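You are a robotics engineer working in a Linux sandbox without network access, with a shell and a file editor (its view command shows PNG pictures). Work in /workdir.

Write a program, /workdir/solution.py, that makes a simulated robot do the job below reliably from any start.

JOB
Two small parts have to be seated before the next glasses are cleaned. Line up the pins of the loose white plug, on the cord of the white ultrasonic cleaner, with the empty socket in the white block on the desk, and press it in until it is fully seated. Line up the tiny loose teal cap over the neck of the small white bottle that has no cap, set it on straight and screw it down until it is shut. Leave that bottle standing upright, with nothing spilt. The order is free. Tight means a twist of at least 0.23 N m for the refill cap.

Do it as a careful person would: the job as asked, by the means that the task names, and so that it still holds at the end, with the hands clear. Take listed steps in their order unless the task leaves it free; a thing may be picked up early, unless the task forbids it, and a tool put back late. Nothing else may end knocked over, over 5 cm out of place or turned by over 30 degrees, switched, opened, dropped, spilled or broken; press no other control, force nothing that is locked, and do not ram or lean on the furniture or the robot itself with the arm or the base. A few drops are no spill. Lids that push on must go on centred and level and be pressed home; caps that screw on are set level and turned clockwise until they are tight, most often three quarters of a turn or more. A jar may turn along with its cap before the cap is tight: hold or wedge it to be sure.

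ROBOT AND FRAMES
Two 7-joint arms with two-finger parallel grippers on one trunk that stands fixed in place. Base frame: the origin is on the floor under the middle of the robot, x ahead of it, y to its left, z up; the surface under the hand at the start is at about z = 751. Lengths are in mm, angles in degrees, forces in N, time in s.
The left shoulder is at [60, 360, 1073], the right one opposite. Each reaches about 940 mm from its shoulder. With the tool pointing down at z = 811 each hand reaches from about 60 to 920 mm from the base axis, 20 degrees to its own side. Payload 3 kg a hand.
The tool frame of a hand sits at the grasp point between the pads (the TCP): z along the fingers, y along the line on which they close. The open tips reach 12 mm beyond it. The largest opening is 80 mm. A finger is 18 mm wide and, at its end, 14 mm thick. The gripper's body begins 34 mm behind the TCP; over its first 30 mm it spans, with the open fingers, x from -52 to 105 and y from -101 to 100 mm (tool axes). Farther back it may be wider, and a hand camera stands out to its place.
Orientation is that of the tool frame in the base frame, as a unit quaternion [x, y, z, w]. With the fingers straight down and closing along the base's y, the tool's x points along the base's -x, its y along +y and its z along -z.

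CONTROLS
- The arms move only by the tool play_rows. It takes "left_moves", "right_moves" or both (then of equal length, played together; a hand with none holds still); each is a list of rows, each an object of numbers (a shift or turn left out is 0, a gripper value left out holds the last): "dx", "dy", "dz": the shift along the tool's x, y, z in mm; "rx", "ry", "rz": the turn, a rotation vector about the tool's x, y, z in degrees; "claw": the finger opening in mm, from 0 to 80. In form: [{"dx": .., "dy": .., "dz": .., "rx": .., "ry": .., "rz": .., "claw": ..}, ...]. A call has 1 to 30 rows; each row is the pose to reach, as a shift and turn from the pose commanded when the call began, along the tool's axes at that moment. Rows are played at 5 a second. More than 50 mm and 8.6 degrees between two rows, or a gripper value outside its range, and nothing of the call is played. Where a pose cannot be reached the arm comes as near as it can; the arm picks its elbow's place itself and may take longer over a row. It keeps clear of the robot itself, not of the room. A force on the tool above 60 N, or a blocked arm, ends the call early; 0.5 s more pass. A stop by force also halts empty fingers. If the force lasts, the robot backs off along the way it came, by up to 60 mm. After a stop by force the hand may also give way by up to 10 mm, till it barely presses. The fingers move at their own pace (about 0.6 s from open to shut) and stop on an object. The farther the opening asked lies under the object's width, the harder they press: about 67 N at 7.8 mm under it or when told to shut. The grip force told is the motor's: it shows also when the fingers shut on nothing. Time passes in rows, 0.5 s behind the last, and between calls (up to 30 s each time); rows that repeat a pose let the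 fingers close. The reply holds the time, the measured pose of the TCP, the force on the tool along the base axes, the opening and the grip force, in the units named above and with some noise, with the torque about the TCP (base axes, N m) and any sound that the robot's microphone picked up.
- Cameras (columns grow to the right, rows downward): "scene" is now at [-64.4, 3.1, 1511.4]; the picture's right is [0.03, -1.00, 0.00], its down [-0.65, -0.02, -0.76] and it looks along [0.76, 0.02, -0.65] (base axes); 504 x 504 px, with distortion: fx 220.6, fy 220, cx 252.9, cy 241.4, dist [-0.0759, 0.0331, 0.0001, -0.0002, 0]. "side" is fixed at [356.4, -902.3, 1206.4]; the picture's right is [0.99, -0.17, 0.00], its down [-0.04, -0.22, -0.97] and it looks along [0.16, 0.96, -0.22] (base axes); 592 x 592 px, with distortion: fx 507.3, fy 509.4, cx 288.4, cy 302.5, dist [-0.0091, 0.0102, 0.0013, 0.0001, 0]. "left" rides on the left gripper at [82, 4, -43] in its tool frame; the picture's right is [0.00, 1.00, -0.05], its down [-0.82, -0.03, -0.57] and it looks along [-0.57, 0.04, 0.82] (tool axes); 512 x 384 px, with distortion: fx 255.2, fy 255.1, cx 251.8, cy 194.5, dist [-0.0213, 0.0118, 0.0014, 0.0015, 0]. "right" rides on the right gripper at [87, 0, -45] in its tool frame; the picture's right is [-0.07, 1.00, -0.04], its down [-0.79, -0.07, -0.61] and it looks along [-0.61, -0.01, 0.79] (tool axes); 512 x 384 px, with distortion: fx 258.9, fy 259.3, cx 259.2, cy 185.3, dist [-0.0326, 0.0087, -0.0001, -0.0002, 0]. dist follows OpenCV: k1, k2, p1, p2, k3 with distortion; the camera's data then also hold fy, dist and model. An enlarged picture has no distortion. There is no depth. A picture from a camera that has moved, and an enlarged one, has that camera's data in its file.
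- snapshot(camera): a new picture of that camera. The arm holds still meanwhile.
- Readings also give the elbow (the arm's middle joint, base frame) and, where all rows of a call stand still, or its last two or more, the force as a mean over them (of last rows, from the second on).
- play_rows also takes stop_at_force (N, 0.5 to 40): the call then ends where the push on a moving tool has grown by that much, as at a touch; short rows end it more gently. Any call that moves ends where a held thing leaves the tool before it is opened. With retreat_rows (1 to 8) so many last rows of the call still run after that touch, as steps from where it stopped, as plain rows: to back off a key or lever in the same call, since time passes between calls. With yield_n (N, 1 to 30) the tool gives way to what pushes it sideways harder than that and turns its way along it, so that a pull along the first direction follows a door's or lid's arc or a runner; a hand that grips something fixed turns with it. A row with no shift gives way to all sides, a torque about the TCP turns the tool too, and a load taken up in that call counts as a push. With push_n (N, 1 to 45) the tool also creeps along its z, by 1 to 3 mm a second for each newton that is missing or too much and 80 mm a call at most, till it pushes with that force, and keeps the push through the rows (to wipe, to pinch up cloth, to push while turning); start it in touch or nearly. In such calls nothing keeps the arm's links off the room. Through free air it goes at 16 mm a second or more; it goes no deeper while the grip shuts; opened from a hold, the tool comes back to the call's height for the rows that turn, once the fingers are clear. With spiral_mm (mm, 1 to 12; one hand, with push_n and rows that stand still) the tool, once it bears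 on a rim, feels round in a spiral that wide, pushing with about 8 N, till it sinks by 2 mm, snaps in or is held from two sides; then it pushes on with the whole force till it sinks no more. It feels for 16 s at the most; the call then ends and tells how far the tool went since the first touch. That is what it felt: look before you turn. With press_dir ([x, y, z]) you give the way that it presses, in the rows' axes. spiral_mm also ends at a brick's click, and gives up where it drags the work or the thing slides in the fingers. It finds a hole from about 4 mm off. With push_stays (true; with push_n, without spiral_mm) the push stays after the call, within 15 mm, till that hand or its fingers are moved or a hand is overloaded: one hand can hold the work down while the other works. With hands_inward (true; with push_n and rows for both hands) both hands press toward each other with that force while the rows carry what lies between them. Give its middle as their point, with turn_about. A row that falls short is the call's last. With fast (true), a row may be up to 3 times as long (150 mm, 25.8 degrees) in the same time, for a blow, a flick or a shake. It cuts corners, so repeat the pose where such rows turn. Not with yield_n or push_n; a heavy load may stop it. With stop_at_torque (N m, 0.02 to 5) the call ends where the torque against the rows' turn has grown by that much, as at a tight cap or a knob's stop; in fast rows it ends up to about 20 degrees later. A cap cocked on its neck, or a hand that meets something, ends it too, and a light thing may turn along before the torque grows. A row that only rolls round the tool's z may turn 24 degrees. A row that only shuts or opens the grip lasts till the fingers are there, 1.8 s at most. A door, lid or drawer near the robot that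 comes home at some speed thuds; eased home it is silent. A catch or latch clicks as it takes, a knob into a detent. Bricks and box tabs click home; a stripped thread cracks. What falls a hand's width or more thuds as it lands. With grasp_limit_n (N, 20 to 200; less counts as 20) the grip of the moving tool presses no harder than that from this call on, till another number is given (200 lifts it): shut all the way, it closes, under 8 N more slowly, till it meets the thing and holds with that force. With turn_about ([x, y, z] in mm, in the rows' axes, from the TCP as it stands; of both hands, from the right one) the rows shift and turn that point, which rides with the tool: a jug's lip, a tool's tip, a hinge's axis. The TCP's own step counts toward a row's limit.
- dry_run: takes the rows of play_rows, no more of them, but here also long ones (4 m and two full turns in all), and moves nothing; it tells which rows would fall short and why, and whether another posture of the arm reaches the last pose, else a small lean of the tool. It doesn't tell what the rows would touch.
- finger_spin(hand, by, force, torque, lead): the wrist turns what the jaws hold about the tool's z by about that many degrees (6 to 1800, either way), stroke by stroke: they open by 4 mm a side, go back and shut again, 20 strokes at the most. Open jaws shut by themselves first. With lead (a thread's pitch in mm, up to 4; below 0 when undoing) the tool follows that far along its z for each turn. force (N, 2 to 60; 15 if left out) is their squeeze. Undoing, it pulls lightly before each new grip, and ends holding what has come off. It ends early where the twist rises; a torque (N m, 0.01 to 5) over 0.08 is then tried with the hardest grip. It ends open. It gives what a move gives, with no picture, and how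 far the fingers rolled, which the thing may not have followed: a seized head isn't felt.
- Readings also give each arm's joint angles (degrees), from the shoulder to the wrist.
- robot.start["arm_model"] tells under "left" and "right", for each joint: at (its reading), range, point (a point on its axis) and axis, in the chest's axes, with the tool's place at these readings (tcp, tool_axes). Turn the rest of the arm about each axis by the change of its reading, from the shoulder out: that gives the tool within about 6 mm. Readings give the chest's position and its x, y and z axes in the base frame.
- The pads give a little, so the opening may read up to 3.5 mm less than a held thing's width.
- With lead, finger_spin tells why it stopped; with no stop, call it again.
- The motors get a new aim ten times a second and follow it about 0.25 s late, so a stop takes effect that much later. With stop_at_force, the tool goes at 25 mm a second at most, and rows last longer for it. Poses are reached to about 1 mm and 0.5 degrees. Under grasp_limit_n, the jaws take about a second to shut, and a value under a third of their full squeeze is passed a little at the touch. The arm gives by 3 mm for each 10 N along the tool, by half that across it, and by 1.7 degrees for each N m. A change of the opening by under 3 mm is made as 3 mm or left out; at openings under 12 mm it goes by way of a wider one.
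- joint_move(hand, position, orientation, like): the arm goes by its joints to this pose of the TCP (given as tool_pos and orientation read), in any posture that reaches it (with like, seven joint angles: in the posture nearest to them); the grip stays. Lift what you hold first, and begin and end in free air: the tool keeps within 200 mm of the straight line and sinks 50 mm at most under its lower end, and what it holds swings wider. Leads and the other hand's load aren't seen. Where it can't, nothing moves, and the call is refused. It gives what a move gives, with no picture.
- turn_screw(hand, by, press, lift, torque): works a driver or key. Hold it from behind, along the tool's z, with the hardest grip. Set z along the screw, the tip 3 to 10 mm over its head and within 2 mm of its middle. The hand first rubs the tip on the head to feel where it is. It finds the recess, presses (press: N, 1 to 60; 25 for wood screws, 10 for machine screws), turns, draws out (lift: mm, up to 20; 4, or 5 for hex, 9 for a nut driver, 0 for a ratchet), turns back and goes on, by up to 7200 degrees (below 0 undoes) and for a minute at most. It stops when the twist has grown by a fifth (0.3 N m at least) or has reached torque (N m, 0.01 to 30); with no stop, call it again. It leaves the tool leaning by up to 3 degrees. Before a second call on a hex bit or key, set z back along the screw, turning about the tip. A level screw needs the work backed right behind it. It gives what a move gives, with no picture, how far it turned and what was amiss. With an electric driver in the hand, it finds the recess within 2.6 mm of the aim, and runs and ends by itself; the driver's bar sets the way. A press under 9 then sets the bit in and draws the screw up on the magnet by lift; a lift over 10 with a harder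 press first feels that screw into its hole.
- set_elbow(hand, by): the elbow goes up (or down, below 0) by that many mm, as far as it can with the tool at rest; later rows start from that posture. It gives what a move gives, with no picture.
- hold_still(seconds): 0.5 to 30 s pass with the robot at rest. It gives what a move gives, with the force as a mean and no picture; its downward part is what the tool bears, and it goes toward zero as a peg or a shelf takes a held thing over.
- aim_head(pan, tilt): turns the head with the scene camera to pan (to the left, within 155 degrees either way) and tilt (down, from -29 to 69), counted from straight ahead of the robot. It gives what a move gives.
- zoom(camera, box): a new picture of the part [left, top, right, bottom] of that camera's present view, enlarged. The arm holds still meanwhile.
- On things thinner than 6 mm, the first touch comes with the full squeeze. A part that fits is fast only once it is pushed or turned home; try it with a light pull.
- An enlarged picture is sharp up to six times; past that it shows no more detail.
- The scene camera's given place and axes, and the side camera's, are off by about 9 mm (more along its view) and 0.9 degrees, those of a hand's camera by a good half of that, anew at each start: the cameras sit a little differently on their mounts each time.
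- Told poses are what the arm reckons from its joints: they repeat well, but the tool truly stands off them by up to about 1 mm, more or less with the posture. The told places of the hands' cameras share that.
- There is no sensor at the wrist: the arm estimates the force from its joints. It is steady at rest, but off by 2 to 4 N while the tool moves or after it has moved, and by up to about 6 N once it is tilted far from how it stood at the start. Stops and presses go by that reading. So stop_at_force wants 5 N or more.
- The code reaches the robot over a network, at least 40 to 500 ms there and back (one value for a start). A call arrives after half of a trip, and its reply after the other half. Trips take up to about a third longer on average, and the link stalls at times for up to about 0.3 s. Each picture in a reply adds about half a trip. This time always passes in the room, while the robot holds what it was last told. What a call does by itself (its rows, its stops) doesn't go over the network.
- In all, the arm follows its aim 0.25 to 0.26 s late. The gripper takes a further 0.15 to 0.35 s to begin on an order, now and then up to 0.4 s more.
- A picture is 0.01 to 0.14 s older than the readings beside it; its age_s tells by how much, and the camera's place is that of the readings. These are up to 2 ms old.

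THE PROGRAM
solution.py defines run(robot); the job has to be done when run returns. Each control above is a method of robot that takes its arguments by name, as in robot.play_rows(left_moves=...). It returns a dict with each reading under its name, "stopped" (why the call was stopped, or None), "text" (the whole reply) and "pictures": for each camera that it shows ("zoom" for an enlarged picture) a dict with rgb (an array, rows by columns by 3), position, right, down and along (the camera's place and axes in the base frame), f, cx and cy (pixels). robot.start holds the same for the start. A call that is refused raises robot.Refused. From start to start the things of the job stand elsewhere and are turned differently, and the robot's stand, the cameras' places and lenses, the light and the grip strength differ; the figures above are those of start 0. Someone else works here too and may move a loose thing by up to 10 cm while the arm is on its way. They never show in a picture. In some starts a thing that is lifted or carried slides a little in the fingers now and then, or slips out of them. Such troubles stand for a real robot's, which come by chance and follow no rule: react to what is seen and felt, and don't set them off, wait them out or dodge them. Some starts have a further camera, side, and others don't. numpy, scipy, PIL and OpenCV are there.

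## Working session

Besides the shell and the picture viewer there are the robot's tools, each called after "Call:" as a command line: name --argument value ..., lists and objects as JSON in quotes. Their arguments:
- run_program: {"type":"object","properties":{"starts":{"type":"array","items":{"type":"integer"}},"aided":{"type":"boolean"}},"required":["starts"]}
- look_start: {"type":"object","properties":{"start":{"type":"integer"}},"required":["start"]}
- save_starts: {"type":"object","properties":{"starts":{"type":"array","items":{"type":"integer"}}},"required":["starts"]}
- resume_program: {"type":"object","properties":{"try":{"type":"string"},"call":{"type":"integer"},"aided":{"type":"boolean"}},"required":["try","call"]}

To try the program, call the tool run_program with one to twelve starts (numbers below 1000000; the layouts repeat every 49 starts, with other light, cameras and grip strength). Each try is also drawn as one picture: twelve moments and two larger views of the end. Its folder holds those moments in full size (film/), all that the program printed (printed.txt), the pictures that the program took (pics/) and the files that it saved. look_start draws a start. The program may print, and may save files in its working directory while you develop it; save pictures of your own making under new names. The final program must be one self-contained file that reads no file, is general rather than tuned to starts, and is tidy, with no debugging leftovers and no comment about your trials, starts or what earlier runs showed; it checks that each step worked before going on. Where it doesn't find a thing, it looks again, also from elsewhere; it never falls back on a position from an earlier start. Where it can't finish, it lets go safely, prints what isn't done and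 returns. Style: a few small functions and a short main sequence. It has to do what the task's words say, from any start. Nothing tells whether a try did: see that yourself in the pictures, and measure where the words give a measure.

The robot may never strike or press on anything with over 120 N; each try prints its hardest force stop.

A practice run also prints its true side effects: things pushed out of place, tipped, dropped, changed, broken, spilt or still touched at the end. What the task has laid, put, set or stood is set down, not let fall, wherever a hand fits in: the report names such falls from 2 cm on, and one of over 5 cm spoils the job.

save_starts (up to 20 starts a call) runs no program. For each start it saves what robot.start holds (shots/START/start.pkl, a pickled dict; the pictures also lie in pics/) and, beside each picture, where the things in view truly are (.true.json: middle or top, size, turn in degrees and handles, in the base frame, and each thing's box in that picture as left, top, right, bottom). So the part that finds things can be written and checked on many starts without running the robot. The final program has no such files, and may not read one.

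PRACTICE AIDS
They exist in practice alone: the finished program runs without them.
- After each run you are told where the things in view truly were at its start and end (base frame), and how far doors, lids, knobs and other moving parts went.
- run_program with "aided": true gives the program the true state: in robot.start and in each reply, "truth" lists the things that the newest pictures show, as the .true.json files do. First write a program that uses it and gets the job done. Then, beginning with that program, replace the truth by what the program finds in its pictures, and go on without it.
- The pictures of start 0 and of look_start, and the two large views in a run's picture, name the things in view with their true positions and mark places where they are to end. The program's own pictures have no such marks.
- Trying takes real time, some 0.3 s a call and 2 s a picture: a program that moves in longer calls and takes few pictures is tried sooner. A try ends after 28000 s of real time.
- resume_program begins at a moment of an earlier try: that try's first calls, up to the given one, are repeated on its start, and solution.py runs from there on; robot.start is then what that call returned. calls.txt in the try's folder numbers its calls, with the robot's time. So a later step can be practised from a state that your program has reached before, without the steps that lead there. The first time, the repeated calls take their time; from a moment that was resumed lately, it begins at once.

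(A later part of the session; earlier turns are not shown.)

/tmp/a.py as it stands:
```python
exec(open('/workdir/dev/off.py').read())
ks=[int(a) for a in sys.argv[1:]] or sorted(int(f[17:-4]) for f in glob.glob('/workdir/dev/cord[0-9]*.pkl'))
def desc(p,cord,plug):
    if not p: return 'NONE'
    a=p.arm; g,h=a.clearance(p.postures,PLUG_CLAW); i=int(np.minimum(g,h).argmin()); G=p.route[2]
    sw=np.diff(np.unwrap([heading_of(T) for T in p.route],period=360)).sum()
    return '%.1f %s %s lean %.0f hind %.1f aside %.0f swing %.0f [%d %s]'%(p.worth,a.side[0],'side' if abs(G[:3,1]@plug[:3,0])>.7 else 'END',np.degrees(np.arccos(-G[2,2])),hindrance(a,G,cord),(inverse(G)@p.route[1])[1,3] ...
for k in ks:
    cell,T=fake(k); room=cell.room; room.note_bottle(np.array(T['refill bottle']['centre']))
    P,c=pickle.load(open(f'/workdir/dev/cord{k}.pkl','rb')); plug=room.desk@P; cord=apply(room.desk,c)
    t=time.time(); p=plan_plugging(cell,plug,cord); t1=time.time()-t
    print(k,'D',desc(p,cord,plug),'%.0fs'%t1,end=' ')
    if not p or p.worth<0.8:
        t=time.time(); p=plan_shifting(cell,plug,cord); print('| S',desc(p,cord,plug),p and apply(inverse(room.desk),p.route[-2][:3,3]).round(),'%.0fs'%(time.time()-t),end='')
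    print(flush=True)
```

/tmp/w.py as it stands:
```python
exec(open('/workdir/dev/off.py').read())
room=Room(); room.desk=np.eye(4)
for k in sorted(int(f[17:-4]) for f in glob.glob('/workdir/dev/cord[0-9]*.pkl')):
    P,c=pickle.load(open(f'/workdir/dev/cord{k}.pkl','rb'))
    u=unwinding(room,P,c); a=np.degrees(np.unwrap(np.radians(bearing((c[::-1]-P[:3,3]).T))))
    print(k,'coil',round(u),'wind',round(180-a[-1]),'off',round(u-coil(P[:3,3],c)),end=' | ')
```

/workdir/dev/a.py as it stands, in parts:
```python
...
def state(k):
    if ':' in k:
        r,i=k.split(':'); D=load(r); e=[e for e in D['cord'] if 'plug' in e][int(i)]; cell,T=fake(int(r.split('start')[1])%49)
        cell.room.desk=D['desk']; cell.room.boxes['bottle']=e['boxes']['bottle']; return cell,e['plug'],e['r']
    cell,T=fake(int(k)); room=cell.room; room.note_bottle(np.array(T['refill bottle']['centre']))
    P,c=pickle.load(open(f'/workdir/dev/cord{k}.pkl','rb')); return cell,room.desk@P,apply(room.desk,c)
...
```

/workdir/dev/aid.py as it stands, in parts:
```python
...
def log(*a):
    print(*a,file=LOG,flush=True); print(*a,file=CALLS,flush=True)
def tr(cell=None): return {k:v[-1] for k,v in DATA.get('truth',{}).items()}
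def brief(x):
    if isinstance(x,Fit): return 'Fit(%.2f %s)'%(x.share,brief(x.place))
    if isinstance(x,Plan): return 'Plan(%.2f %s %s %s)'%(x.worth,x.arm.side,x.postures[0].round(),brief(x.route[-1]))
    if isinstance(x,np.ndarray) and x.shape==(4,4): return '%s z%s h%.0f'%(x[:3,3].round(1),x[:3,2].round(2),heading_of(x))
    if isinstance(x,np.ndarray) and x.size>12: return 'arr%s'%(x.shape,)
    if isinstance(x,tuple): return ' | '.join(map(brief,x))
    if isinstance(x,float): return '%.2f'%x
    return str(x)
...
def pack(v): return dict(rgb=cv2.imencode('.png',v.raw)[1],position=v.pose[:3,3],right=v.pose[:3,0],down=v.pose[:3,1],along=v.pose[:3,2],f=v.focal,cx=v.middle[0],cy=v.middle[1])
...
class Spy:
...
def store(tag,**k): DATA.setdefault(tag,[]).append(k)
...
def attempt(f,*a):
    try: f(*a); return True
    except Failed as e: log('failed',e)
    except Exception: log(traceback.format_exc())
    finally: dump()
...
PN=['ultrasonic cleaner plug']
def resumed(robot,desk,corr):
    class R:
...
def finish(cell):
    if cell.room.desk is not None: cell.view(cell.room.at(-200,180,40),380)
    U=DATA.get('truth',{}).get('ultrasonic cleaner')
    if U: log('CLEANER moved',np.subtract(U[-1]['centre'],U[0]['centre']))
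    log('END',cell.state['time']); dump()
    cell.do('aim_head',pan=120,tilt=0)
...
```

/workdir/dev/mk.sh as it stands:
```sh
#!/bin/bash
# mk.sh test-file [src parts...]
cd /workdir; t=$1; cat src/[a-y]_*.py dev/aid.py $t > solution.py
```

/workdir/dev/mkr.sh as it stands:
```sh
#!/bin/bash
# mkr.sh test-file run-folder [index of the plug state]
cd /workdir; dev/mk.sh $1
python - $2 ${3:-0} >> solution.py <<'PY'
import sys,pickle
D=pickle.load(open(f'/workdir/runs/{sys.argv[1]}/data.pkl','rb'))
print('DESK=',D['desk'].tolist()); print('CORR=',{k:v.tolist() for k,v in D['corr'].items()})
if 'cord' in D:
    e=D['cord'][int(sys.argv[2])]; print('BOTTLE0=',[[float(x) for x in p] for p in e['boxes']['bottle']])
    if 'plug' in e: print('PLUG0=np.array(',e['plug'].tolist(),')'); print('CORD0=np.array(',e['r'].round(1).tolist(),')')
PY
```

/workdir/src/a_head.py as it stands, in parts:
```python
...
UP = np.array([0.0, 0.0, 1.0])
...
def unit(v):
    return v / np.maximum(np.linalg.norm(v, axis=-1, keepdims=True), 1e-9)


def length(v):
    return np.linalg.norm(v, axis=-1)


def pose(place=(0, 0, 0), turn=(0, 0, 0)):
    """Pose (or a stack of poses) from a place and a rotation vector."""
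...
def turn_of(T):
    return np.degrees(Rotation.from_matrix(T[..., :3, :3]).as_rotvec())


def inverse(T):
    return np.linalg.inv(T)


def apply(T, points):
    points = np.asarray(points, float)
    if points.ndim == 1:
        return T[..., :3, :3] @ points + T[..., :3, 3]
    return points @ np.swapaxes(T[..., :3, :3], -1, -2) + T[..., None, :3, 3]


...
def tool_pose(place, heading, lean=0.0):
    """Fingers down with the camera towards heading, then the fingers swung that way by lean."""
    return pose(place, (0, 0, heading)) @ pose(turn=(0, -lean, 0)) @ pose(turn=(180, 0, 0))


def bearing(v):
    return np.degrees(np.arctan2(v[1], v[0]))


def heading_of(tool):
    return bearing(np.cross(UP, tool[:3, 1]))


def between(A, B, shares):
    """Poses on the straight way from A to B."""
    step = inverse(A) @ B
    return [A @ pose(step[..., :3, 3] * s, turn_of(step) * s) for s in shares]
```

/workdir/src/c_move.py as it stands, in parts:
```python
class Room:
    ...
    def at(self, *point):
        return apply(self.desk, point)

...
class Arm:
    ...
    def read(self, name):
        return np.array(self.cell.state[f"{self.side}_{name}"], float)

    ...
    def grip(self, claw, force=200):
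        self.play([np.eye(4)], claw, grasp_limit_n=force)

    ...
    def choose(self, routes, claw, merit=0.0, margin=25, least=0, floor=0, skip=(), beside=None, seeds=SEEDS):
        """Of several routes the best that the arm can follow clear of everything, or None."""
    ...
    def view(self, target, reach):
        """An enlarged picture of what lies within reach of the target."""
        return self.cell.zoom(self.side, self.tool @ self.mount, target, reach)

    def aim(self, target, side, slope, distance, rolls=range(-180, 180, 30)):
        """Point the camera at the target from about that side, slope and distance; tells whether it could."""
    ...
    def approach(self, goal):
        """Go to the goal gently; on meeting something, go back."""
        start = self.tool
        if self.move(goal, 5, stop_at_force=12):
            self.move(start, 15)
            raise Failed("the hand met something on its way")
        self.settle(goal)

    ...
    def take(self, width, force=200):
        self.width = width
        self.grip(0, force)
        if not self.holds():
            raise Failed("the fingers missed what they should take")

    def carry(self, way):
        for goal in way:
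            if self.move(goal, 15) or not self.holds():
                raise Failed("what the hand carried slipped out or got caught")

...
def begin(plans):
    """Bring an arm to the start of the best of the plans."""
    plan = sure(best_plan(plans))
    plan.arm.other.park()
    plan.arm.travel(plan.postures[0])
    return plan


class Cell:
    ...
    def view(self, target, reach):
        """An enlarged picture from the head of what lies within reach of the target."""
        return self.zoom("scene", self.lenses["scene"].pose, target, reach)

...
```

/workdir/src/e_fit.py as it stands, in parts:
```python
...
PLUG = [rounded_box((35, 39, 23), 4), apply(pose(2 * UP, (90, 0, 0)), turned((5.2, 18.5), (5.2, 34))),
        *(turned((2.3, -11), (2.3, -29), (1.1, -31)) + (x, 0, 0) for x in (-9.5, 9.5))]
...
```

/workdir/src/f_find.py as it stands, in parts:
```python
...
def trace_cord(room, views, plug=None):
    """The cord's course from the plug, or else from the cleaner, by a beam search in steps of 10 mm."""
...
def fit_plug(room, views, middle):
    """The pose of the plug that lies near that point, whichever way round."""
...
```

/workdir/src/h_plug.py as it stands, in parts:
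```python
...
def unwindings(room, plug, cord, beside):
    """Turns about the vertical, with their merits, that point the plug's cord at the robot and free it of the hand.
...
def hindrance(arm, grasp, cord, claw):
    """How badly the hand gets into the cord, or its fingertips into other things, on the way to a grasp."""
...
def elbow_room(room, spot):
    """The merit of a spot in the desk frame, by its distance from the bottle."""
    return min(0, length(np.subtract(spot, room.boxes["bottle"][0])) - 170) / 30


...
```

Call:
run_program --starts '[260,262,263,269,277,282,288]' --aided true

```text
start 260: the program ran to its end; ended at 653 s after 425 calls; force stops 0; side effects: none; picture: runs/060_start260/film.png
truly, at the start (base frame, mm): ultrasonic cleaner plug middle [869.0, -13.0, 772.0], turned -107.0 degrees; socket middle [929.0, -207.0, 829.0], turned -95.0 degrees; refill bottle middle [444.0, 164.0, 801.0], turned 152.0 degrees; cleaner start button middle [710.0, 147.0, 833.0], slid to -0.0 (shut 0.0, open 2.0); cleaner lid middle [776.0, 202.0, 842.0], turned to -0.0 degrees (shut 0.0, open 98.0); keyboard middle [948.0, 118.0, 1039.0], turned -93.0 degrees; ultrasonic cleaner middle [765.0, 203.0, 792.0], turned -95.0 degrees; refill cap middle [734.0, 514.0, 850.0], turned -130.0 degrees
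truly, at the end (base frame, mm): ultrasonic cleaner plug middle [913.0, -205.0, 829.0], turned 84.0 degrees; socket middle [929.0, -207.0, 829.0], turned -95.0 degrees; refill bottle middle [444.0, 164.0, 801.0], turned 152.0 degrees; measuring jug middle [544.0, 618.0, 822.0], turned -56.0 degrees
truly, parts that move: cleaner start button slides from 0 (shut) to 2 (open) mm: -0 at the start, -0 to -0 on the way, -0 at the end; cleaner lid turns from 0 (shut) to 98 (open) degrees: -0 at the start, -0 to -0 on the way, -0 at the end; reading glasses left temple turns from 84 (shut) to 0 (open) degrees: 0 at the start, 0 to 0 on the way, 0 at the end; desk lamp switch slides from 0 (shut) to 2 (open) mm: -0 at the start, -0 to -0 on the way, -0 at the end; top pedestal drawer slides from 0 (shut) to 455 (open) mm: 0 at the start, 0 to 0 on the way, 0 at the end; reading glasses right temple turns from 88 (shut) to 0 (open) degrees: 0 at the start, 0 to 0 on the way, 0 at the end; computer power button slides from 0 (shut) to 2 (open) mm: -0 at the start, -0 to -0 on the way, -0 at the end; middle pedestal drawer slides from 0 (shut) to 455 (open) mm: 0 at the start, 0 to 0 on the way, 0 at the end
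plug_in, try 1: the plug did not go home
plug_in, try 2: the plug did not go home

start 262: the program ran to its end; ended at 321 s after 208 calls; force stops 0; side effects: none; picture: runs/060_start262/film.png
truly, at the start (base frame, mm): ultrasonic cleaner plug middle [700.0, 10.0, 763.0], turned 100.0 degrees; socket middle [919.0, -172.0, 820.0], turned -91.0 degrees; refill bottle middle [505.0, 48.0, 792.0], turned 152.0 degrees; cleaner start button middle [676.0, 166.0, 824.0], slid to -0.0 (shut 0.0, open 2.0); cleaner lid middle [738.0, 226.0, 834.0], turned to -0.0 degrees (shut 0.0, open 98.0); keyboard middle [916.0, 139.0, 1030.0], turned -90.0 degrees; ultrasonic cleaner middle [727.0, 226.0, 783.0], turned -91.0 degrees
truly, at the end (base frame, mm): ultrasonic cleaner plug middle [901.0, -172.0, 820.0], turned 91.0 degrees; socket middle [919.0, -172.0, 820.0], turned -91.0 degrees; refill bottle middle [505.0, 48.0, 792.0], turned 152.0 degrees; measuring jug middle [502.0, 658.0, 813.0], turned -38.0 degrees; refill cap middle [666.0, 534.0, 841.0], turned -137.0 degrees
truly, parts that move: cleaner start button slides from 0 (shut) to 2 (open) mm: -0 at the start, -0 to -0 on the way, -0 at the end; cleaner lid turns from 0 (shut) to 98 (open) degrees: -0 at the start, -0 to -0 on the way, -0 at the end; reading glasses left temple turns from 84 (shut) to 0 (open) degrees: 0 at the start, 0 to 0 on the way, 0 at the end; desk lamp switch slides from 0 (shut) to 2 (open) mm: -0 at the start, -0 to -0 on the way, -0 at the end; reading glasses right temple turns from 88 (shut) to 0 (open) degrees: 0 at the start, 0 to 0 on the way, 0 at the end; top pedestal drawer slides from 0 (shut) to 455 (open) mm: 0 at the start, 0 to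 0 on the way, 0 at the end
plug_in, try 1: the plug did not go home
plug_in, try 2: the plug did not go home

start 263: the program ran to its end; ended at 444 s after 325 calls; force stops 0; side effects: none; picture: runs/060_start263/film.png
truly, at the start (base frame, mm): ultrasonic cleaner plug middle [631.0, 20.0, 764.0], turned -33.0 degrees; socket middle [796.0, -62.0, 822.0], turned -87.0 degrees; refill bottle middle [342.0, 104.0, 794.0], turned -75.0 degrees; keyboard middle [779.0, 270.0, 1032.0], turned -81.0 degrees; cleaner lid middle [587.0, 322.0, 836.0], turned to -0.0 degrees (shut 0.0, open 98.0); cleaner start button middle [529.0, 258.0, 826.0], slid to -0.0 (shut 0.0, open 2.0); ultrasonic cleaner middle [576.0, 321.0, 785.0], turned -87.0 degrees; reading glasses middle [730.0, 231.0, 765.0], turned -79.0 degrees; ultrasonic cleaner cord middle [629.0, 64.0, 772.0]; refill cap middle [507.0, 623.0, 843.0], turned -91.0 degrees; reading glasses right temple middle [799.0, 308.0, 764.0], turned to 0.0 degrees (shut 88.0, open 0.0); lens brush middle [605.0, 539.0, 750.0], turned 15.0 degrees
truly, at the end (base frame, mm): ultrasonic cleaner plug middle [605.0, -75.0, 762.0], turned -22.0 degrees; socket middle [796.0, -62.0, 822.0], turned -87.0 degrees; refill bottle middle [342.0, 104.0, 794.0], turned -75.0 degrees; refill cap middle [507.0, 623.0, 843.0], turned -91.0 degrees; empty refill bottle middle [507.0, 623.0, 796.0], turned -91.0 degrees
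truly, parts that move: cleaner lid turns from 0 (shut) to 98 (open) degrees: -0 at the start, -0 to -0 on the way, -0 at the end; cleaner start button slides from 0 (shut) to 2 (open) mm: -0 at the start, -0 to -0 on the way, -0 at the end; reading glasses right temple turns from 88 (shut) to 0 (open) degrees: 0 at the start, 0 to 0 on the way, 0 at the end; reading glasses left temple turns from 84 (shut) to 0 (open) degrees: 0 at the start, 0 to 0 on the way, 0 at the end; desk lamp switch slides from 0 (shut) to 2 (open) mm: -0 at the start, -0 to -0 on the way, -0 at the end; top pedestal drawer slides from 0 (shut) to 455 (open) mm: 0 at the start, 0 to 0 on the way, 0 at the end
plug_in, try 1: the plug was not found
plug_in, try 2: the plug was not found

start 269: the program ran to its end; ended at 397 s after 230 calls; force stops 0; side effects: none; picture: runs/060_start269/film.png
truly, at the start (base frame, mm): ultrasonic cleaner plug middle [663.0, 27.0, 776.0], turned -175.0 degrees; socket middle [894.0, -227.0, 835.0], turned -95.0 degrees; refill bottle middle [568.0, -142.0, 807.0], turned -34.0 degrees; cleaner start button middle [677.0, 128.0, 839.0], slid to -0.0 (shut 0.0, open 2.0); cleaner lid middle [744.0, 183.0, 848.0], turned to -0.0 degrees (shut 0.0, open 98.0); keyboard middle [916.0, 97.0, 1044.0], turned -93.0 degrees
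truly, at the end (base frame, mm): ultrasonic cleaner plug middle [881.0, -226.0, 835.0], turned -95.0 degrees; socket middle [894.0, -227.0, 835.0], turned -95.0 degrees; refill bottle middle [568.0, -142.0, 807.0], turned -34.0 degrees; measuring jug middle [538.0, 534.0, 827.0], turned -37.0 degrees
truly, parts that move: cleaner start button slides from 0 (shut) to 2 (open) mm: -0 at the start, -0 to -0 on the way, -0 at the end; cleaner lid turns from 0 (shut) to 98 (open) degrees: -0 at the start, -0 to -0 on the way, -0 at the end; reading glasses left temple turns from 84 (shut) to 0 (open) degrees: 0 at the start, 0 to 0 on the way, 0 at the end; desk lamp switch slides from 0 (shut) to 2 (open) mm: -0 at the start, -0 to -0 on the way, -0 at the end; reading glasses right temple turns from 88 (shut) to 0 (open) degrees: 0 at the start, 0 to 0 on the way, 0 at the end; top pedestal drawer slides from 0 (shut) to 455 (open) mm: 0 at the start, 0 to 0 on the way, 0 at the end; computer power button slides from 0 (shut) to 2 (open) mm: -0 at the start, -0 to -0 on the way, -0 at the end

start 277: the program ran to its end; ended at 565 s after 312 calls; force stops 0; side effects: none; picture: runs/060_start277/film.png
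truly, at the start (base frame, mm): ultrasonic cleaner plug middle [702.0, -15.0, 774.0], turned -154.0 degrees; socket middle [951.0, -277.0, 837.0], turned -96.0 degrees; refill bottle middle [553.0, 68.0, 809.0], turned -103.0 degrees; cleaner start button middle [736.0, 80.0, 841.0], slid to -0.0 (shut 0.0, open 2.0); cleaner lid middle [803.0, 134.0, 850.0], turned to -0.0 degrees (shut 0.0, open 98.0); ultrasonic cleaner middle [792.0, 135.0, 799.0], turned -96.0 degrees; refill cap middle [590.0, -137.0, 764.0], turned -72.0 degrees; ultrasonic cleaner cord middle [763.0, -30.0, 824.0]; refill cap middle [777.0, 437.0, 858.0], turned -81.0 degrees
truly, at the end (base frame, mm): ultrasonic cleaner plug middle [937.0, -276.0, 837.0], turned -96.0 degrees; socket middle [951.0, -277.0, 837.0], turned -96.0 degrees; refill bottle middle [553.0, 68.0, 809.0], turned -103.0 degrees; measuring jug middle [619.0, 561.0, 829.0], turned -139.0 degrees
truly, parts that move: cleaner start button slides from 0 (shut) to 2 (open) mm: -0 at the start, -0 to -0 on the way, -0 at the end; cleaner lid turns from 0 (shut) to 98 (open) degrees: -0 at the start, -0 to -0 on the way, -0 at the end; reading glasses left temple turns from 84 (shut) to 0 (open) degrees: 0 at the start, 0 to 0 on the way, 0 at the end; desk lamp switch slides from 0 (shut) to 2 (open) mm: -0 at the start, -0 to -0 on the way, -0 at the end; reading glasses right temple turns from 88 (shut) to 0 (open) degrees: 0 at the start, 0 to 0 on the way, 0 at the end; top pedestal drawer slides from 0 (shut) to 455 (open) mm: 0 at the start, 0 to 0 on the way, 0 at the end; computer power button slides from 0 (shut) to 2 (open) mm: -0 at the start, -0 to -0 on the way, -0 at the end
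plug_in, try 1: the fingers missed what they should take

start 282: the program ran to its end; ended at 909 s after 609 calls; force stops 0; side effects: none; picture: runs/060_start282/film.png
truly, at the start (base frame, mm): ultrasonic cleaner plug middle [582.0, 34.0, 760.0], turned -102.0 degrees; socket middle [825.0, -130.0, 819.0], turned -86.0 degrees; refill bottle middle [426.0, 176.0, 791.0], turned 172.0 degrees; keyboard middle [797.0, 194.0, 1027.0], turned -84.0 degrees; cleaner lid middle [614.0, 252.0, 832.0], turned to -0.0 degrees (shut 0.0, open 98.0); cleaner start button middle [556.0, 188.0, 823.0], slid to -0.0 (shut 0.0, open 2.0); ultrasonic cleaner cord middle [591.0, 59.0, 778.0]; refill cap middle [424.0, -40.0, 746.0], turned -30.0 degrees; refill cap middle [535.0, 534.0, 840.0], turned -61.0 degrees; ultrasonic cleaner middle [603.0, 251.0, 781.0], turned -86.0 degrees; monitor screen middle [887.0, 592.0, 1246.0], turned to -0.0 degrees (shut 0.0, open 15.0); empty refill bottle middle [535.0, 534.0, 792.0], turned -61.0 degrees
truly, at the end (base frame, mm): ultrasonic cleaner plug middle [649.0, -32.0, 760.0], turned -84.0 degrees; socket middle [825.0, -130.0, 819.0], turned -86.0 degrees; refill bottle middle [426.0, 176.0, 791.0], turned 172.0 degrees; refill cap middle [535.0, 534.0, 840.0], turned -61.0 degrees; measuring jug middle [337.0, 615.0, 811.0], turned -77.0 degrees; empty refill bottle middle [535.0, 534.0, 792.0], turned -61.0 degrees
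truly, parts that move: cleaner lid turns from 0 (shut) to 98 (open) degrees: -0 at the start, -0 to -0 on the way, -0 at the end; cleaner start button slides from 0 (shut) to 2 (open) mm: -0 at the start, -0 to -0 on the way, -0 at the end; monitor screen turns from 0 (shut) to 15 (open) degrees: -0 at the start, -0 to -0 on the way, -0 at the end; reading glasses left temple turns from 84 (shut) to 0 (open) degrees: 0 at the start, 0 to 0 on the way, 0 at the end; desk lamp switch slides from 0 (shut) to 2 (open) mm: -0 at the start, -0 to -0 on the way, -0 at the end; reading glasses right temple turns from 88 (shut) to 0 (open) degrees: 0 at the start, 0 to 0 on the way, 0 at the end; top pedestal drawer slides from 0 (shut) to 455 (open) mm: 0 at the start, 0 to 0 on the way, 0 at the end
plug_in, try 1: the plug could not be laid within reach
plug_in, try 2: the plug could not be laid within reach

start 288: the program ran to its end; ended at 611 s after 432 calls; force stops 0; side effects: none; picture: runs/060_start288/film.png
truly, at the start (base frame, mm): ultrasonic cleaner plug middle [621.0, -76.0, 780.0], turned -66.0 degrees; socket middle [841.0, -188.0, 837.0], turned -96.0 degrees; refill bottle middle [349.0, -60.0, 809.0], turned 92.0 degrees; cleaner start button middle [627.0, 169.0, 841.0], slid to -0.0 (shut 0.0, open 2.0); cleaner lid middle [694.0, 223.0, 850.0], turned to -0.0 degrees (shut 0.0, open 98.0); keyboard middle [865.0, 136.0, 1047.0], turned -94.0 degrees; ultrasonic cleaner middle [683.0, 224.0, 800.0], turned -96.0 degrees
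truly, at the end (base frame, mm): ultrasonic cleaner plug middle [653.0, -91.0, 779.0], turned -35.0 degrees; socket middle [841.0, -188.0, 837.0], turned -96.0 degrees; refill bottle middle [349.0, -60.0, 809.0], turned 92.0 degrees; refill cap middle [655.0, 532.0, 858.0], turned -94.0 degrees; measuring jug middle [534.0, 678.0, 830.0], turned -114.0 degrees
truly, parts that move: cleaner start button slides from 0 (shut) to 2 (open) mm: -0 at the start, -0 to -0 on the way, -0 at the end; cleaner lid turns from 0 (shut) to 98 (open) degrees: -0 at the start, -0 to -0 on the way, -0 at the end; reading glasses left temple turns from 84 (shut) to 0 (open) degrees: 0 at the start, 0 to 0 on the way, 0 at the end; desk lamp switch slides from 0 (shut) to 2 (open) mm: -0 at the start, -0 to -0 on the way, -0 at the end; reading glasses right temple turns from 88 (shut) to 0 (open) degrees: 0 at the start, 0 to 0 on the way, 0 at the end; top pedestal drawer slides from 0 (shut) to 455 (open) mm: 0 at the start, 0 to 0 on the way, 0 at the end
plug_in, try 1: the plug was not found
plug_in, try 2: what the hand carried slipped out or got caught
```

```bash
cd /workdir && python dev/s3.py 060
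```

```text
060_start260: d(-2.78r) drag
  #155 fit 0.96 z0.96 s(1.36r){side l25 r9 h0.0 a0 w-28} c0.89 c0.84 shift
  #226 fit 0.94 z0.74 s(-0.65l){END l36 r50 h0.0 a0 w-38} c0.95 c0.97 shift
  #299 fit 0.97 z0.78 p(-2.97r){side^ l31 r28 h0.0 a0 w199} c0.78 c0.78 h0.85 touch9.6 in7.0 insert touch13.4 press !the plug did not go home g80.1 touch13.0 press !the plug did not go home g79.6
  cleaner [  46. -110.    0.]
060_start262:
  #93 fit 0.95 z0.71 p(-0.74r){side^ l14 r22 h0.0 a0 w-20} c0.93 c0.71 h0.7 touch13.6 in13.6 insert touch13.8 press !the plug did not go home g79.8 touch13.4 press !the plug did not go home g79.8
  cleaner [ 34. -67.   0.]
060_start263:
  #92 fit 0.93 z0.95 s(1.23r){END l53 r-50 h0.0 a-0 w-62} c0.93 c0.8 shift
  #161 fit 0.92 z0.91 s(0.93r){END l53 r-50 h0.0 a-0 w-38} c0.89 c0.89 shift !the plug was not found g57.9
  #249 fit 0.91 z0.88 s(-0.73r){END l54 r-50 h0.0 a-0 w-38} c0.87 c0.87 shift
  #318 fit 0.02 z0.88 !the plug was not found g58.1
  cleaner [  5. -90.   0.]
060_start269:
  #87 fit 0.78 z0.92 p(-7.78r){side l57 r-12 h6.3 a-4 w66} s(-0.81r){side l23 r5 h1.8 a-0 w9} c0.93 c0.86 shift
  #152 fit 0.89 z0.81 p(0.24r){side l2 r-0 h0.4 a0 w76} c0.95 c0.9 h0.94 touch17.8 *snap* spiral0.4 in1.3 insert touch13.4 press
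  cleaner [0. 0. 0.]
060_start277:
  #90 fit 0.93 z0.71 p(-9.83r){side^ l13 r6 h5.9 a24 w-99} s(-2.45r){side l55 r18 h2.4 a0 w20} c0.89 c0.9 !the fingers missed what  g58.3
  #159 fit 0.95 z0.71 p(-2.59r){side l62 r46 h0.0 a0 w114} s(-1.41l){END l41 r70 h0.0 a0 w2} c0.93 c0.89 shift
  #231 fit 0.95 z0.72 p(-2.21r){side l18 r30 h1.4 a0 w102} c0.95 c0.94 h0.97 touch11.2 in6.4 insert touch13.4 *snap* press
  cleaner [0. 0. 0.]
060_start282:
  #89 fit 0.93 z0.88 s(0.92l){END l47 r40 h0.0 a0 w-14} c0.85 c0.83 shift
  #155 fit 0.91 z0.88 s(1.14l){END l47 r40 h0.0 a-0 w-38} c0.85 c0.79 shift
  #224 fit 0.94 z0.88 s(1.22l){END l45 r40 h0.0 a0 w-38} c0.85 c0.77 shift
  #293 fit 0.93 z0.88 s(1.24l){END l46 r40 h0.0 a0 w-38} c0.96 c0.78 shift !the plug could not be la g57.7
  #366 fit 0.96 z0.88 p(-3.27r){side l14 r7 h1.2 a24 w41} s(1.24l){END l47 r40 h0.0 a-0 w-38} c0.96 c0.84 shift
  #435 fit 0.94 z0.88 p(-3.30r){side l13 r7 h1.2 a24 w37} s(1.27l){END l47 r40 h0.0 a-0 w-26} c0.96 c0.73 shift
  #501 fit 0.91 z0.87 s(1.29l){END l43 r40 h0.0 a0 w-50} c0.97 c0.78 shift
  #568 fit 0.90 z0.87 s(1.21l){END l50 r50 h0.0 a0 w-26} c0.95 c0.93 shift !the plug could not be la g58.2
  cleaner [0. 0. 0.]
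060_start288: s(1.46r){END l46 r-50 h0.0 a0 w2} c0.93 c0.93 shift
  #165 fit 0.34 z0.64 !the plug was not found g58.2
  #200 fit 0.90 z0.88 s(1.39r){END l44 r-40 h0.0 a0 w2} c0.87 c0.92 shift
  #266 fit 0.93 z0.87 s(1.16r){END l45 r-40 h0.0 a0 w2} c0.83 c0.92 shift
  #336 fit 0.93 z0.88 s(1.20r){END l45 r-40 h0.0 a0 w2} c0.86 c0.92 shift
  #402 fit 0.92 z0.87 s(1.27r){END l46 r-40 h0.0 a0 w-10} c0.95 c0.91 !what the hand carried sl g58.4
  cleaner [0. 0. 0.]
```

```bash
cd /workdir && python dev/tops.py 060_start260:0 060_start260:1 060_start260:3 060_start262:0 060_start263:0 060_start263:1 060_start269:0 060_start277:0 060_start282:0 060_start282:3 060_start288:0 060_start288:2
```

```text
(no output)
```

View /tmp/m.png

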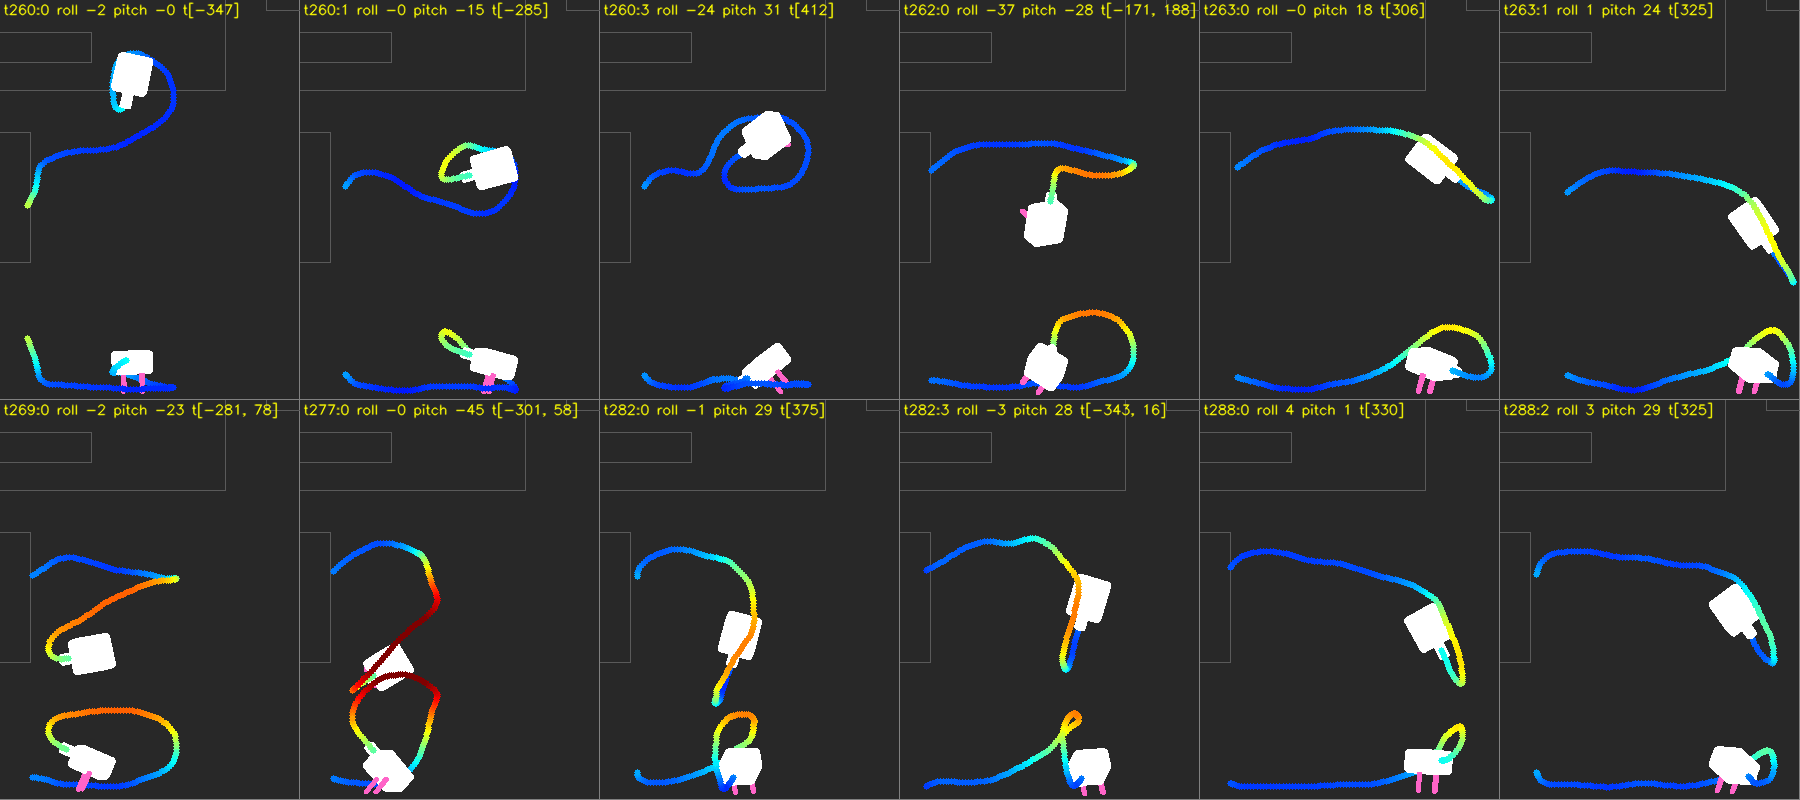

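```bash
cd /workdir && cat dev/t8.py dev/w.py; for s in 260 262 263 282 288; do grep -m2 -E "find_plug" runs/060_start$s/log.txt | cut -c1-60; done; grep -n -A8 "^#92 find_plug" runs/060_start263/long.txt | cut -c1-120; sed -n 90,97p runs/060_start263/calls.txt
```

```text
def bring_plug(cell):
    plug, cord = find_plug(cell)
    cell.right.park()
    direct = plan_plugging(cell, plug, cord)
    if not direct: raise Failed('no plan')
    with watch(cell,direct): insert_plug(direct, plug)
def run(robot):
    cell=Cell(robot)
    attempt(lambda: persist(survey,cell,2) and persist(plug_in,cell,2))
    attempt(cell.park); finish(cell)
exec(open('/workdir/dev/ds.py').read())
os.path.exists('/tmp/m.png') and os.remove('/tmp/m.png')
def up(e,r):
    v=unpack(e['view']); im=bgr(v); im=np.clip(im*(220/np.percentile(im,99)),0,255).astype(np.uint8)
    if v.pose[2,1]>0: im=im[::-1,::-1].copy()
    return label(cv2.resize(im,(360,270)),r[9:]+' #'+str(e['n']))
ims=[]
for a in sys.argv[1:]:
    r,*ix=a.split(':'); W=load(r)['watch']; ims+=[up(e,r) for e in ([W[int(i)] for i in ix] or W)]
sheet(ims,min(4,len(ims)) if len(ims)!=6 else 3)
#98 find_plug [869.1 -13.7 781.8] z[0.01 0.03 1.  ] h73 | ar
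#155 find_plug [770.3 -67.3 780.6] z[ 0.05 -0.26  0.96] h11 
#93 find_plug [695.4   4.7 769.1] z[-0.47 -0.53  0.71] h-99 
#92 find_plug [630.3  17.2 773.4] z[-0.17 -0.26  0.95] h147 
#161 find_plug [567.5  -8.8 772.4] z[-0.31 -0.26  0.91] h128
#89 find_plug [577.8  35.6 768.1] z[-0.46  0.13  0.88] h78 |
#155 find_plug [627.8   8.6 768.3] z[-0.47  0.03  0.88] h86 
#96 find_plug [620.6 -76.8 789.7] z[ 0.01 -0.06  1.  ] h115 
#165 find_plug FAILED the plug was not found
100:#92 find_plug [630.3  17.2 773.4] z[-0.17 -0.26  0.95] h147 | arr(120, 3)  (13s)
101-   #93 joint r 127.7 [493.7, -5.5, 998.1] F [-0.4, -0.4, -1.4] Tz -0.05 0.0 gap 80.0 0.1 [ 40.   7.  10. 126. -58.  
102-   #94 joint r 128.9 [474.5, -115.5, 1049.5] F [-1.3, 0.1, -2.3] Tz -0.13 -0.01 gap 80.0 0.0 [ 35.  -8.   6. 134. -4
103-   #95 joint r 130.1 [459.4, -236.4, 1096.3] F [-0.3, 0.2, -2.4] Tz -0.08 -0.11 gap 80.0 0.1 [ 21. -21.   7. 138. -2
104-   #96 joint r 131.3 [431.7, -361.4, 1143.4] F [0.3, 1.6, -1.2] Tz -0.05 -0.09 gap 80.0 0.1 [  9. -31.  -1. 138. -18
105-   #97 joint r 132.7 [400.2, -480.6, 1199.9] F [1.3, 0.9, -0.3] Tz -0.07 -0.14 gap 80.0 0.1 [ -6. -37. -10. 134.  -6
106-#97 plan_plugging  NONE 
107-#97 plan_shifting Plan(1.23 right [ 41.  32.   8. 115. -87.  50. -20.] [545.6  71.9 830.8] z[ 0.18 -0.78 -0.6 ] h-95
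108-   #98 joint r 136.3 [426.0, -375.0, 1124.0] F [1.2, 1.2, -0.4] Tz -0.01 0.01 gap 80.0 0.0 [  9. -28.  -3. 137. -16.
90 114.6 s joint_move
91 114.6 s zoom
92 114.7 s zoom
93 127.7 s joint_move
94 128.9 s joint_move
95 130.1 s joint_move
96 131.3 s joint_move
97 132.7 s joint_move
```

```bash
cd /workdir && cat > dev/pinch.py <<'E'
def pinches(cell, plug, cord):
    """Ways to take the cord just behind the plug, with nothing else between the fingers, and their merits."""
    for k, heading, lean in itertools.product(range(9, 22, 3), range(0, 360, 12), range(-48, 49, 8)):
        grasp = tool_pose(np.maximum(cord[k], (-np.inf, -np.inf, cell.room.desk[2, 3] + 18)), heading, lean)
        x, y, z = apply(inverse(grasp), np.r_[cord[k + 12:], apply(plug, np.concatenate(PLUG))]).T
        skew = unit(cord[k + 2] - cord[k - 2]) @ grasp[:3, 1]
        if abs(skew) < 0.3 and not ((abs(x) < 12) & (abs(y) < 32) & (z < 14)).any():
            yield grasp, k, -hindrance(cell.left, grasp, cord, 30) - abs(skew) * 3 - k / 15


def plan_pinching(cell, plug, cord):
    """A plan for the left hand that takes the cord behind the plug and turns the plug out of its coil, or None."""
    room, routes, merits = cell.room, [], []
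    turn = max(unwindings(room, plug, cord, beside)[0][0] for beside in (-15, 15))
    rest = pose(turn=(bearing(plug[:3, 1]) - 90) * UP) @ pose(turn=(10, 0, 0))
    for grasp, k, merit in pinches(cell, plug, cord):
        upright = rest @ inverse(plug) @ grasp
        merit += 3 * min(0.45, upright[:3, 2] @ rest[:3, 1])
        for spot, amount in itertools.product(((-200, 95, 0), (-235, 100, 0), (-170, 90, 0)), (150, 180, 210)):
            shares = np.linspace(0, 1, 4)
            places = np.linspace(grasp[:3, 3] + 10 * UP, room.at(*spot) + (upright[2, 3] + 38) * UP, 4)
            tilts = pose(turn=turn_of(np.array(between(grasp, upright, shares))))
            routes.append([grasp @ pose(-75 * UP), grasp, *pose(places, np.outer(shares * amount * np.sign(turn), UP)) @ tilts])
            routes[-1].append(routes[-1][-1] @ pose(-75 * UP))
            merits.append(merit + elbow_room(room, spot) + amount / 100)
    return routes and cell.left.choose(routes, 30, merits, margin=20, least=3)
E
cat > /tmp/q.py <<'E'
__name__='x'
exec(open('/workdir/dev/a.py').read()); exec(open('/workdir/dev/pinch.py').read())
for k in ks:
    cell,plug,cord=state(k); t=time.time(); p=plan_pinching(cell,plug,cord)
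    if not p: print(k,'NONE',len(list(pinches(cell,plug,cord)))); continue
    g=inverse(plug)@p.route[1]
    print(k,'%.1f'%p.worth,'k',length(cord-p.route[1][:3,3]).argmin(),g[:3,3].round(),'z',g[:3,2],'x',g[:3,0],'w%.0f'%np.diff(np.unwrap([heading_of(T) for T in p.route],period=360)).sum(),'h%.1f'%hindrance(cell.left,p.route[1],cord,30),'%.0fs'%(time.time()-t))
E
python /tmp/q.py 060_start260:0 060_start260:1 060_start262:0 060_start263:0 060_start263:1 060_start269:0 060_start277:0 060_start282:0 060_start282:3 060_start288:0 060_start288:2
```

```text
060_start260:0 NONE 0
060_start260:1 NONE 124
060_start262:0 3.2 k 21 [ -5. -74.  27.] z [-0.22  0.31 -0.93] x [-0.81  0.48  0.35] w-224 h0.0 2s
060_start263:0 3.6 k 15 [  4. -67.  12.] z [-0.02 -0.04 -1.  ] x [-0.04  1.   -0.04] w210 h0.0 3s
060_start263:1 3.7 k 18 [ -1. -68.  22.] z [ 0.03  0.14 -0.99] x [0.02 0.99 0.14] w210 h0.0 3s
060_start269:0 -1.3 k 21 [-29. -38.  35.] z [ 0.06 -0.01 -1.  ] x [ 0.2  -0.98  0.02] w-152 h0.0 3s
060_start277:0 NONE 590
060_start282:0 2.5 k 21 [ -4. -63.  34.] z [-0.34 -0.03 -0.94] x [-0.5   0.85  0.15] w209 h0.0 2s
060_start282:3 3.4 k 18 [  1. -67.  28.] z [ 0.06  0.06 -1.  ] x [0.17 0.98 0.07] w211 h0.0 2s
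060_start288:0 4.3 k 12 [ -2. -60.  12.] z [ 0.04  0.12 -0.99] x [-0.2   0.97  0.11] w209 h0.0 2s
060_start288:2 2.9 k 21 [  4. -51.  33.] z [ 0.26 -0.13 -0.96] x [ 0.45  0.89 -0.  ] w210 h0.0 2s
```

```bash
cd /workdir && sed -i 's/pose(turn=(10, 0, 0))/pose(turn=(15, 0, 0))/; s/merit += 3 \* min(0.45, upright\[:3, 2\] @ rest\[:3, 1\])/merit += 3 * min(0.2, upright[:3, 2] @ rest[:3, 1]) - upright[:3, 0] @ rest[:3, 1]/' dev/pinch.py; python /tmp/q.py  060_start262:0 060_start263:0 060_start263:1 060_start282:0 060_start282:3 060_start288:0 060_start288:2
```

```text
060_start262:0 2.5 k 21 [ -5. -74.  27.] z [-0.22  0.31 -0.93] x [ 0.81 -0.48 -0.35] w-165 h0.0 3s
060_start263:0 2.7 k 21 [  1. -67.  28.] z [-0.18 -0.1  -0.98] x [ 0.6  -0.8  -0.03] w210 h0.0 3s
060_start263:1 2.7 k 21 [ -1. -64.  30.] z [-0.28 -0.11 -0.95] x [ 0.66 -0.74 -0.1 ] w209 h0.0 4s
060_start282:0 1.5 k 18 [ -2. -66.  25.] z [-0.03 -0.08 -1.  ] x [-0.01  1.   -0.08] w210 h0.0 4s
060_start282:3 2.0 k 21 [ -0. -64.  37.] z [ 0.26 -0.19 -0.95] x [-0.67 -0.74 -0.04] w152 h0.0 4s
060_start288:0 3.3 k 12 [ -2. -60.  12.] z [ 0.04  0.12 -0.99] x [-0.2   0.97  0.11] w209 h0.0 3s
060_start288:2 1.8 k 21 [  4. -51.  33.] z [ 0.26 -0.13 -0.96] x [ 0.45  0.89 -0.  ] w210 h0.0 5s
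```

```bash
cd /workdir && cat dev/pinch.py > dev/t11.py && cat >> dev/t11.py <<'E'
def run(robot):
    cell=resumed(robot,DESK,CORR); cell.room.boxes['bottle']=BOTTLE0
    def go():
        p=plan_pinching(cell,PLUG0,CORD0); log(brief(p))
        _,arm,route,_=begin([p]); arm.grip(30); arm.approach(route[1]); arm.take(6.5,30); arm.carry(route[2:-1])
        P=route[-2]@inverse(route[1])@PLUG0; R=cell.right; near=[]
        for side,slope in ((270,45),(225,35),(310,50),(270,75)):
            if R.aim(P[:3,3],side,slope,300): store('watch',view=pack(R.view(P[:3,3],130)),n=cell.robot.n); near.append(R.view(P[:3,3],70))
        trace_cord.score=0; s,Q=fit_plug(cell.room,near,P[:3,3]); d=inverse(P)@Q; print(s,d[:3,3],turn_of(d),tr()[PN[0]],apply(P,(0,0,-9.5)))
    attempt(go); finish(cell)
E
dev/mkr.sh dev/t11.py 060_start288; grep -m1 plan_plugging runs/060_start288/log.txt runs/060_start282/log.txt | cut -c1-70
```

```text
runs/060_start288/log.txt:#101 plan_plugging  NONE 
runs/060_start282/log.txt:#94 plan_plugging  NONE 
```

Call:
resume_program --try "060_start288" --call 100 --aided true

```text
start 288: the program ran to its end; ended at 186 s after 35 calls; force stops 0; side effects: bath cord is still touched; picture: runs/061_start288/film.png
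truly, at the start (base frame, mm): ultrasonic cleaner plug middle [621.0, -76.0, 780.0], turned -66.0 degrees; socket middle [841.0, -188.0, 837.0], turned -96.0 degrees; refill bottle middle [349.0, -60.0, 809.0], turned 92.0 degrees; cleaner start button middle [627.0, 169.0, 841.0], slid to -0.0 (shut 0.0, open 2.0); cleaner lid middle [694.0, 223.0, 850.0], turned to -0.0 degrees (shut 0.0, open 98.0); keyboard middle [865.0, 136.0, 1047.0], turned -94.0 degrees; ultrasonic cleaner middle [683.0, 224.0, 800.0], turned -96.0 degrees
truly, at the end (base frame, mm): ultrasonic cleaner plug middle [570.0, -118.0, 778.0], turned 147.0 degrees; socket middle [841.0, -188.0, 837.0], turned -96.0 degrees; refill bottle middle [349.0, -60.0, 809.0], turned 92.0 degrees; ultrasonic cleaner cord middle [645.0, -10.0, 785.0]; refill cap middle [470.0, -45.0, 764.0], turned -80.0 degrees; cleaner start button middle [627.0, 169.0, 841.0], slid to -0.0 (shut 0.0, open 2.0); reading glasses middle [814.0, 111.0, 782.0], turned -88.0 degrees; ultrasonic cleaner middle [683.0, 224.0, 800.0], turned -96.0 degrees; top pedestal drawer middle [522.0, -162.0, 512.0], slid to 0.0 (shut 0.0, open 455.0); cleaner lid middle [694.0, 223.0, 850.0], turned to -0.0 degrees (shut 0.0, open 98.0); reading glasses left temple middle [909.0, 47.0, 781.0], turned to 0.0 degrees (shut 84.0, open 0.0); reading glasses right temple middle [903.0, 183.0, 781.0], turned to 0.0 degrees (shut 88.0, open 0.0); keyboard middle [865.0, 136.0, 1047.0], turned -94.0 degrees
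truly, parts that move: cleaner start button slides from 0 (shut) to 2 (open) mm: -0 at the start, -0 to -0 on the way, -0 at the end; cleaner lid turns from 0 (shut) to 98 (open) degrees: -0 at the start, -0 to -0 on the way, -0 at the end; reading glasses left temple turns from 84 (shut) to 0 (open) degrees: 0 at the start, 0 to 0 on the way, 0 at the end; desk lamp switch slides from 0 (shut) to 2 (open) mm: -0 at the start, -0 to -0 on the way, -0 at the end; reading glasses right temple turns from 88 (shut) to 0 (open) degrees: 0 at the start, 0 to 0 on the way, 0 at the end; top pedestal drawer slides from 0 (shut) to 455 (open) mm: 0 at the start, 0 to 0 on the way, 0 at the end
0.9020862108697615 [-2.81 -2.39 -6.52] [-8.57  0.84  1.91] {'name': 'ultrasonic cleaner plug', 'centre': [570.0, -118.0, 778.0], 'size': [36.0, 40.0, 43.0], 'yaw': 147.0, 'tilt': 6, 'foot_top_z': [755.0, 802.0]} [ 565.54 -117.27  785.53]
```

```bash
cd /workdir && r=$(ls runs | tail -1); echo $r; cut -c1-200 runs/$r/log.txt; python dev/w.py $r
```

```text
061_start288
Plan(3.34 left [ 34.  37.  13.  97. -21.  48. -86.] [622.7 -45.5 860.5] z[-0.25 -0.28 -0.93] h-115)
#30 fit_plug Fit(0.90 [ 569.6 -116.4  787.8] z[0.05 0.1  0.99] h-33) n4 sc 0 
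CLEANER moved [0. 0. 0.]
END 178.6
```

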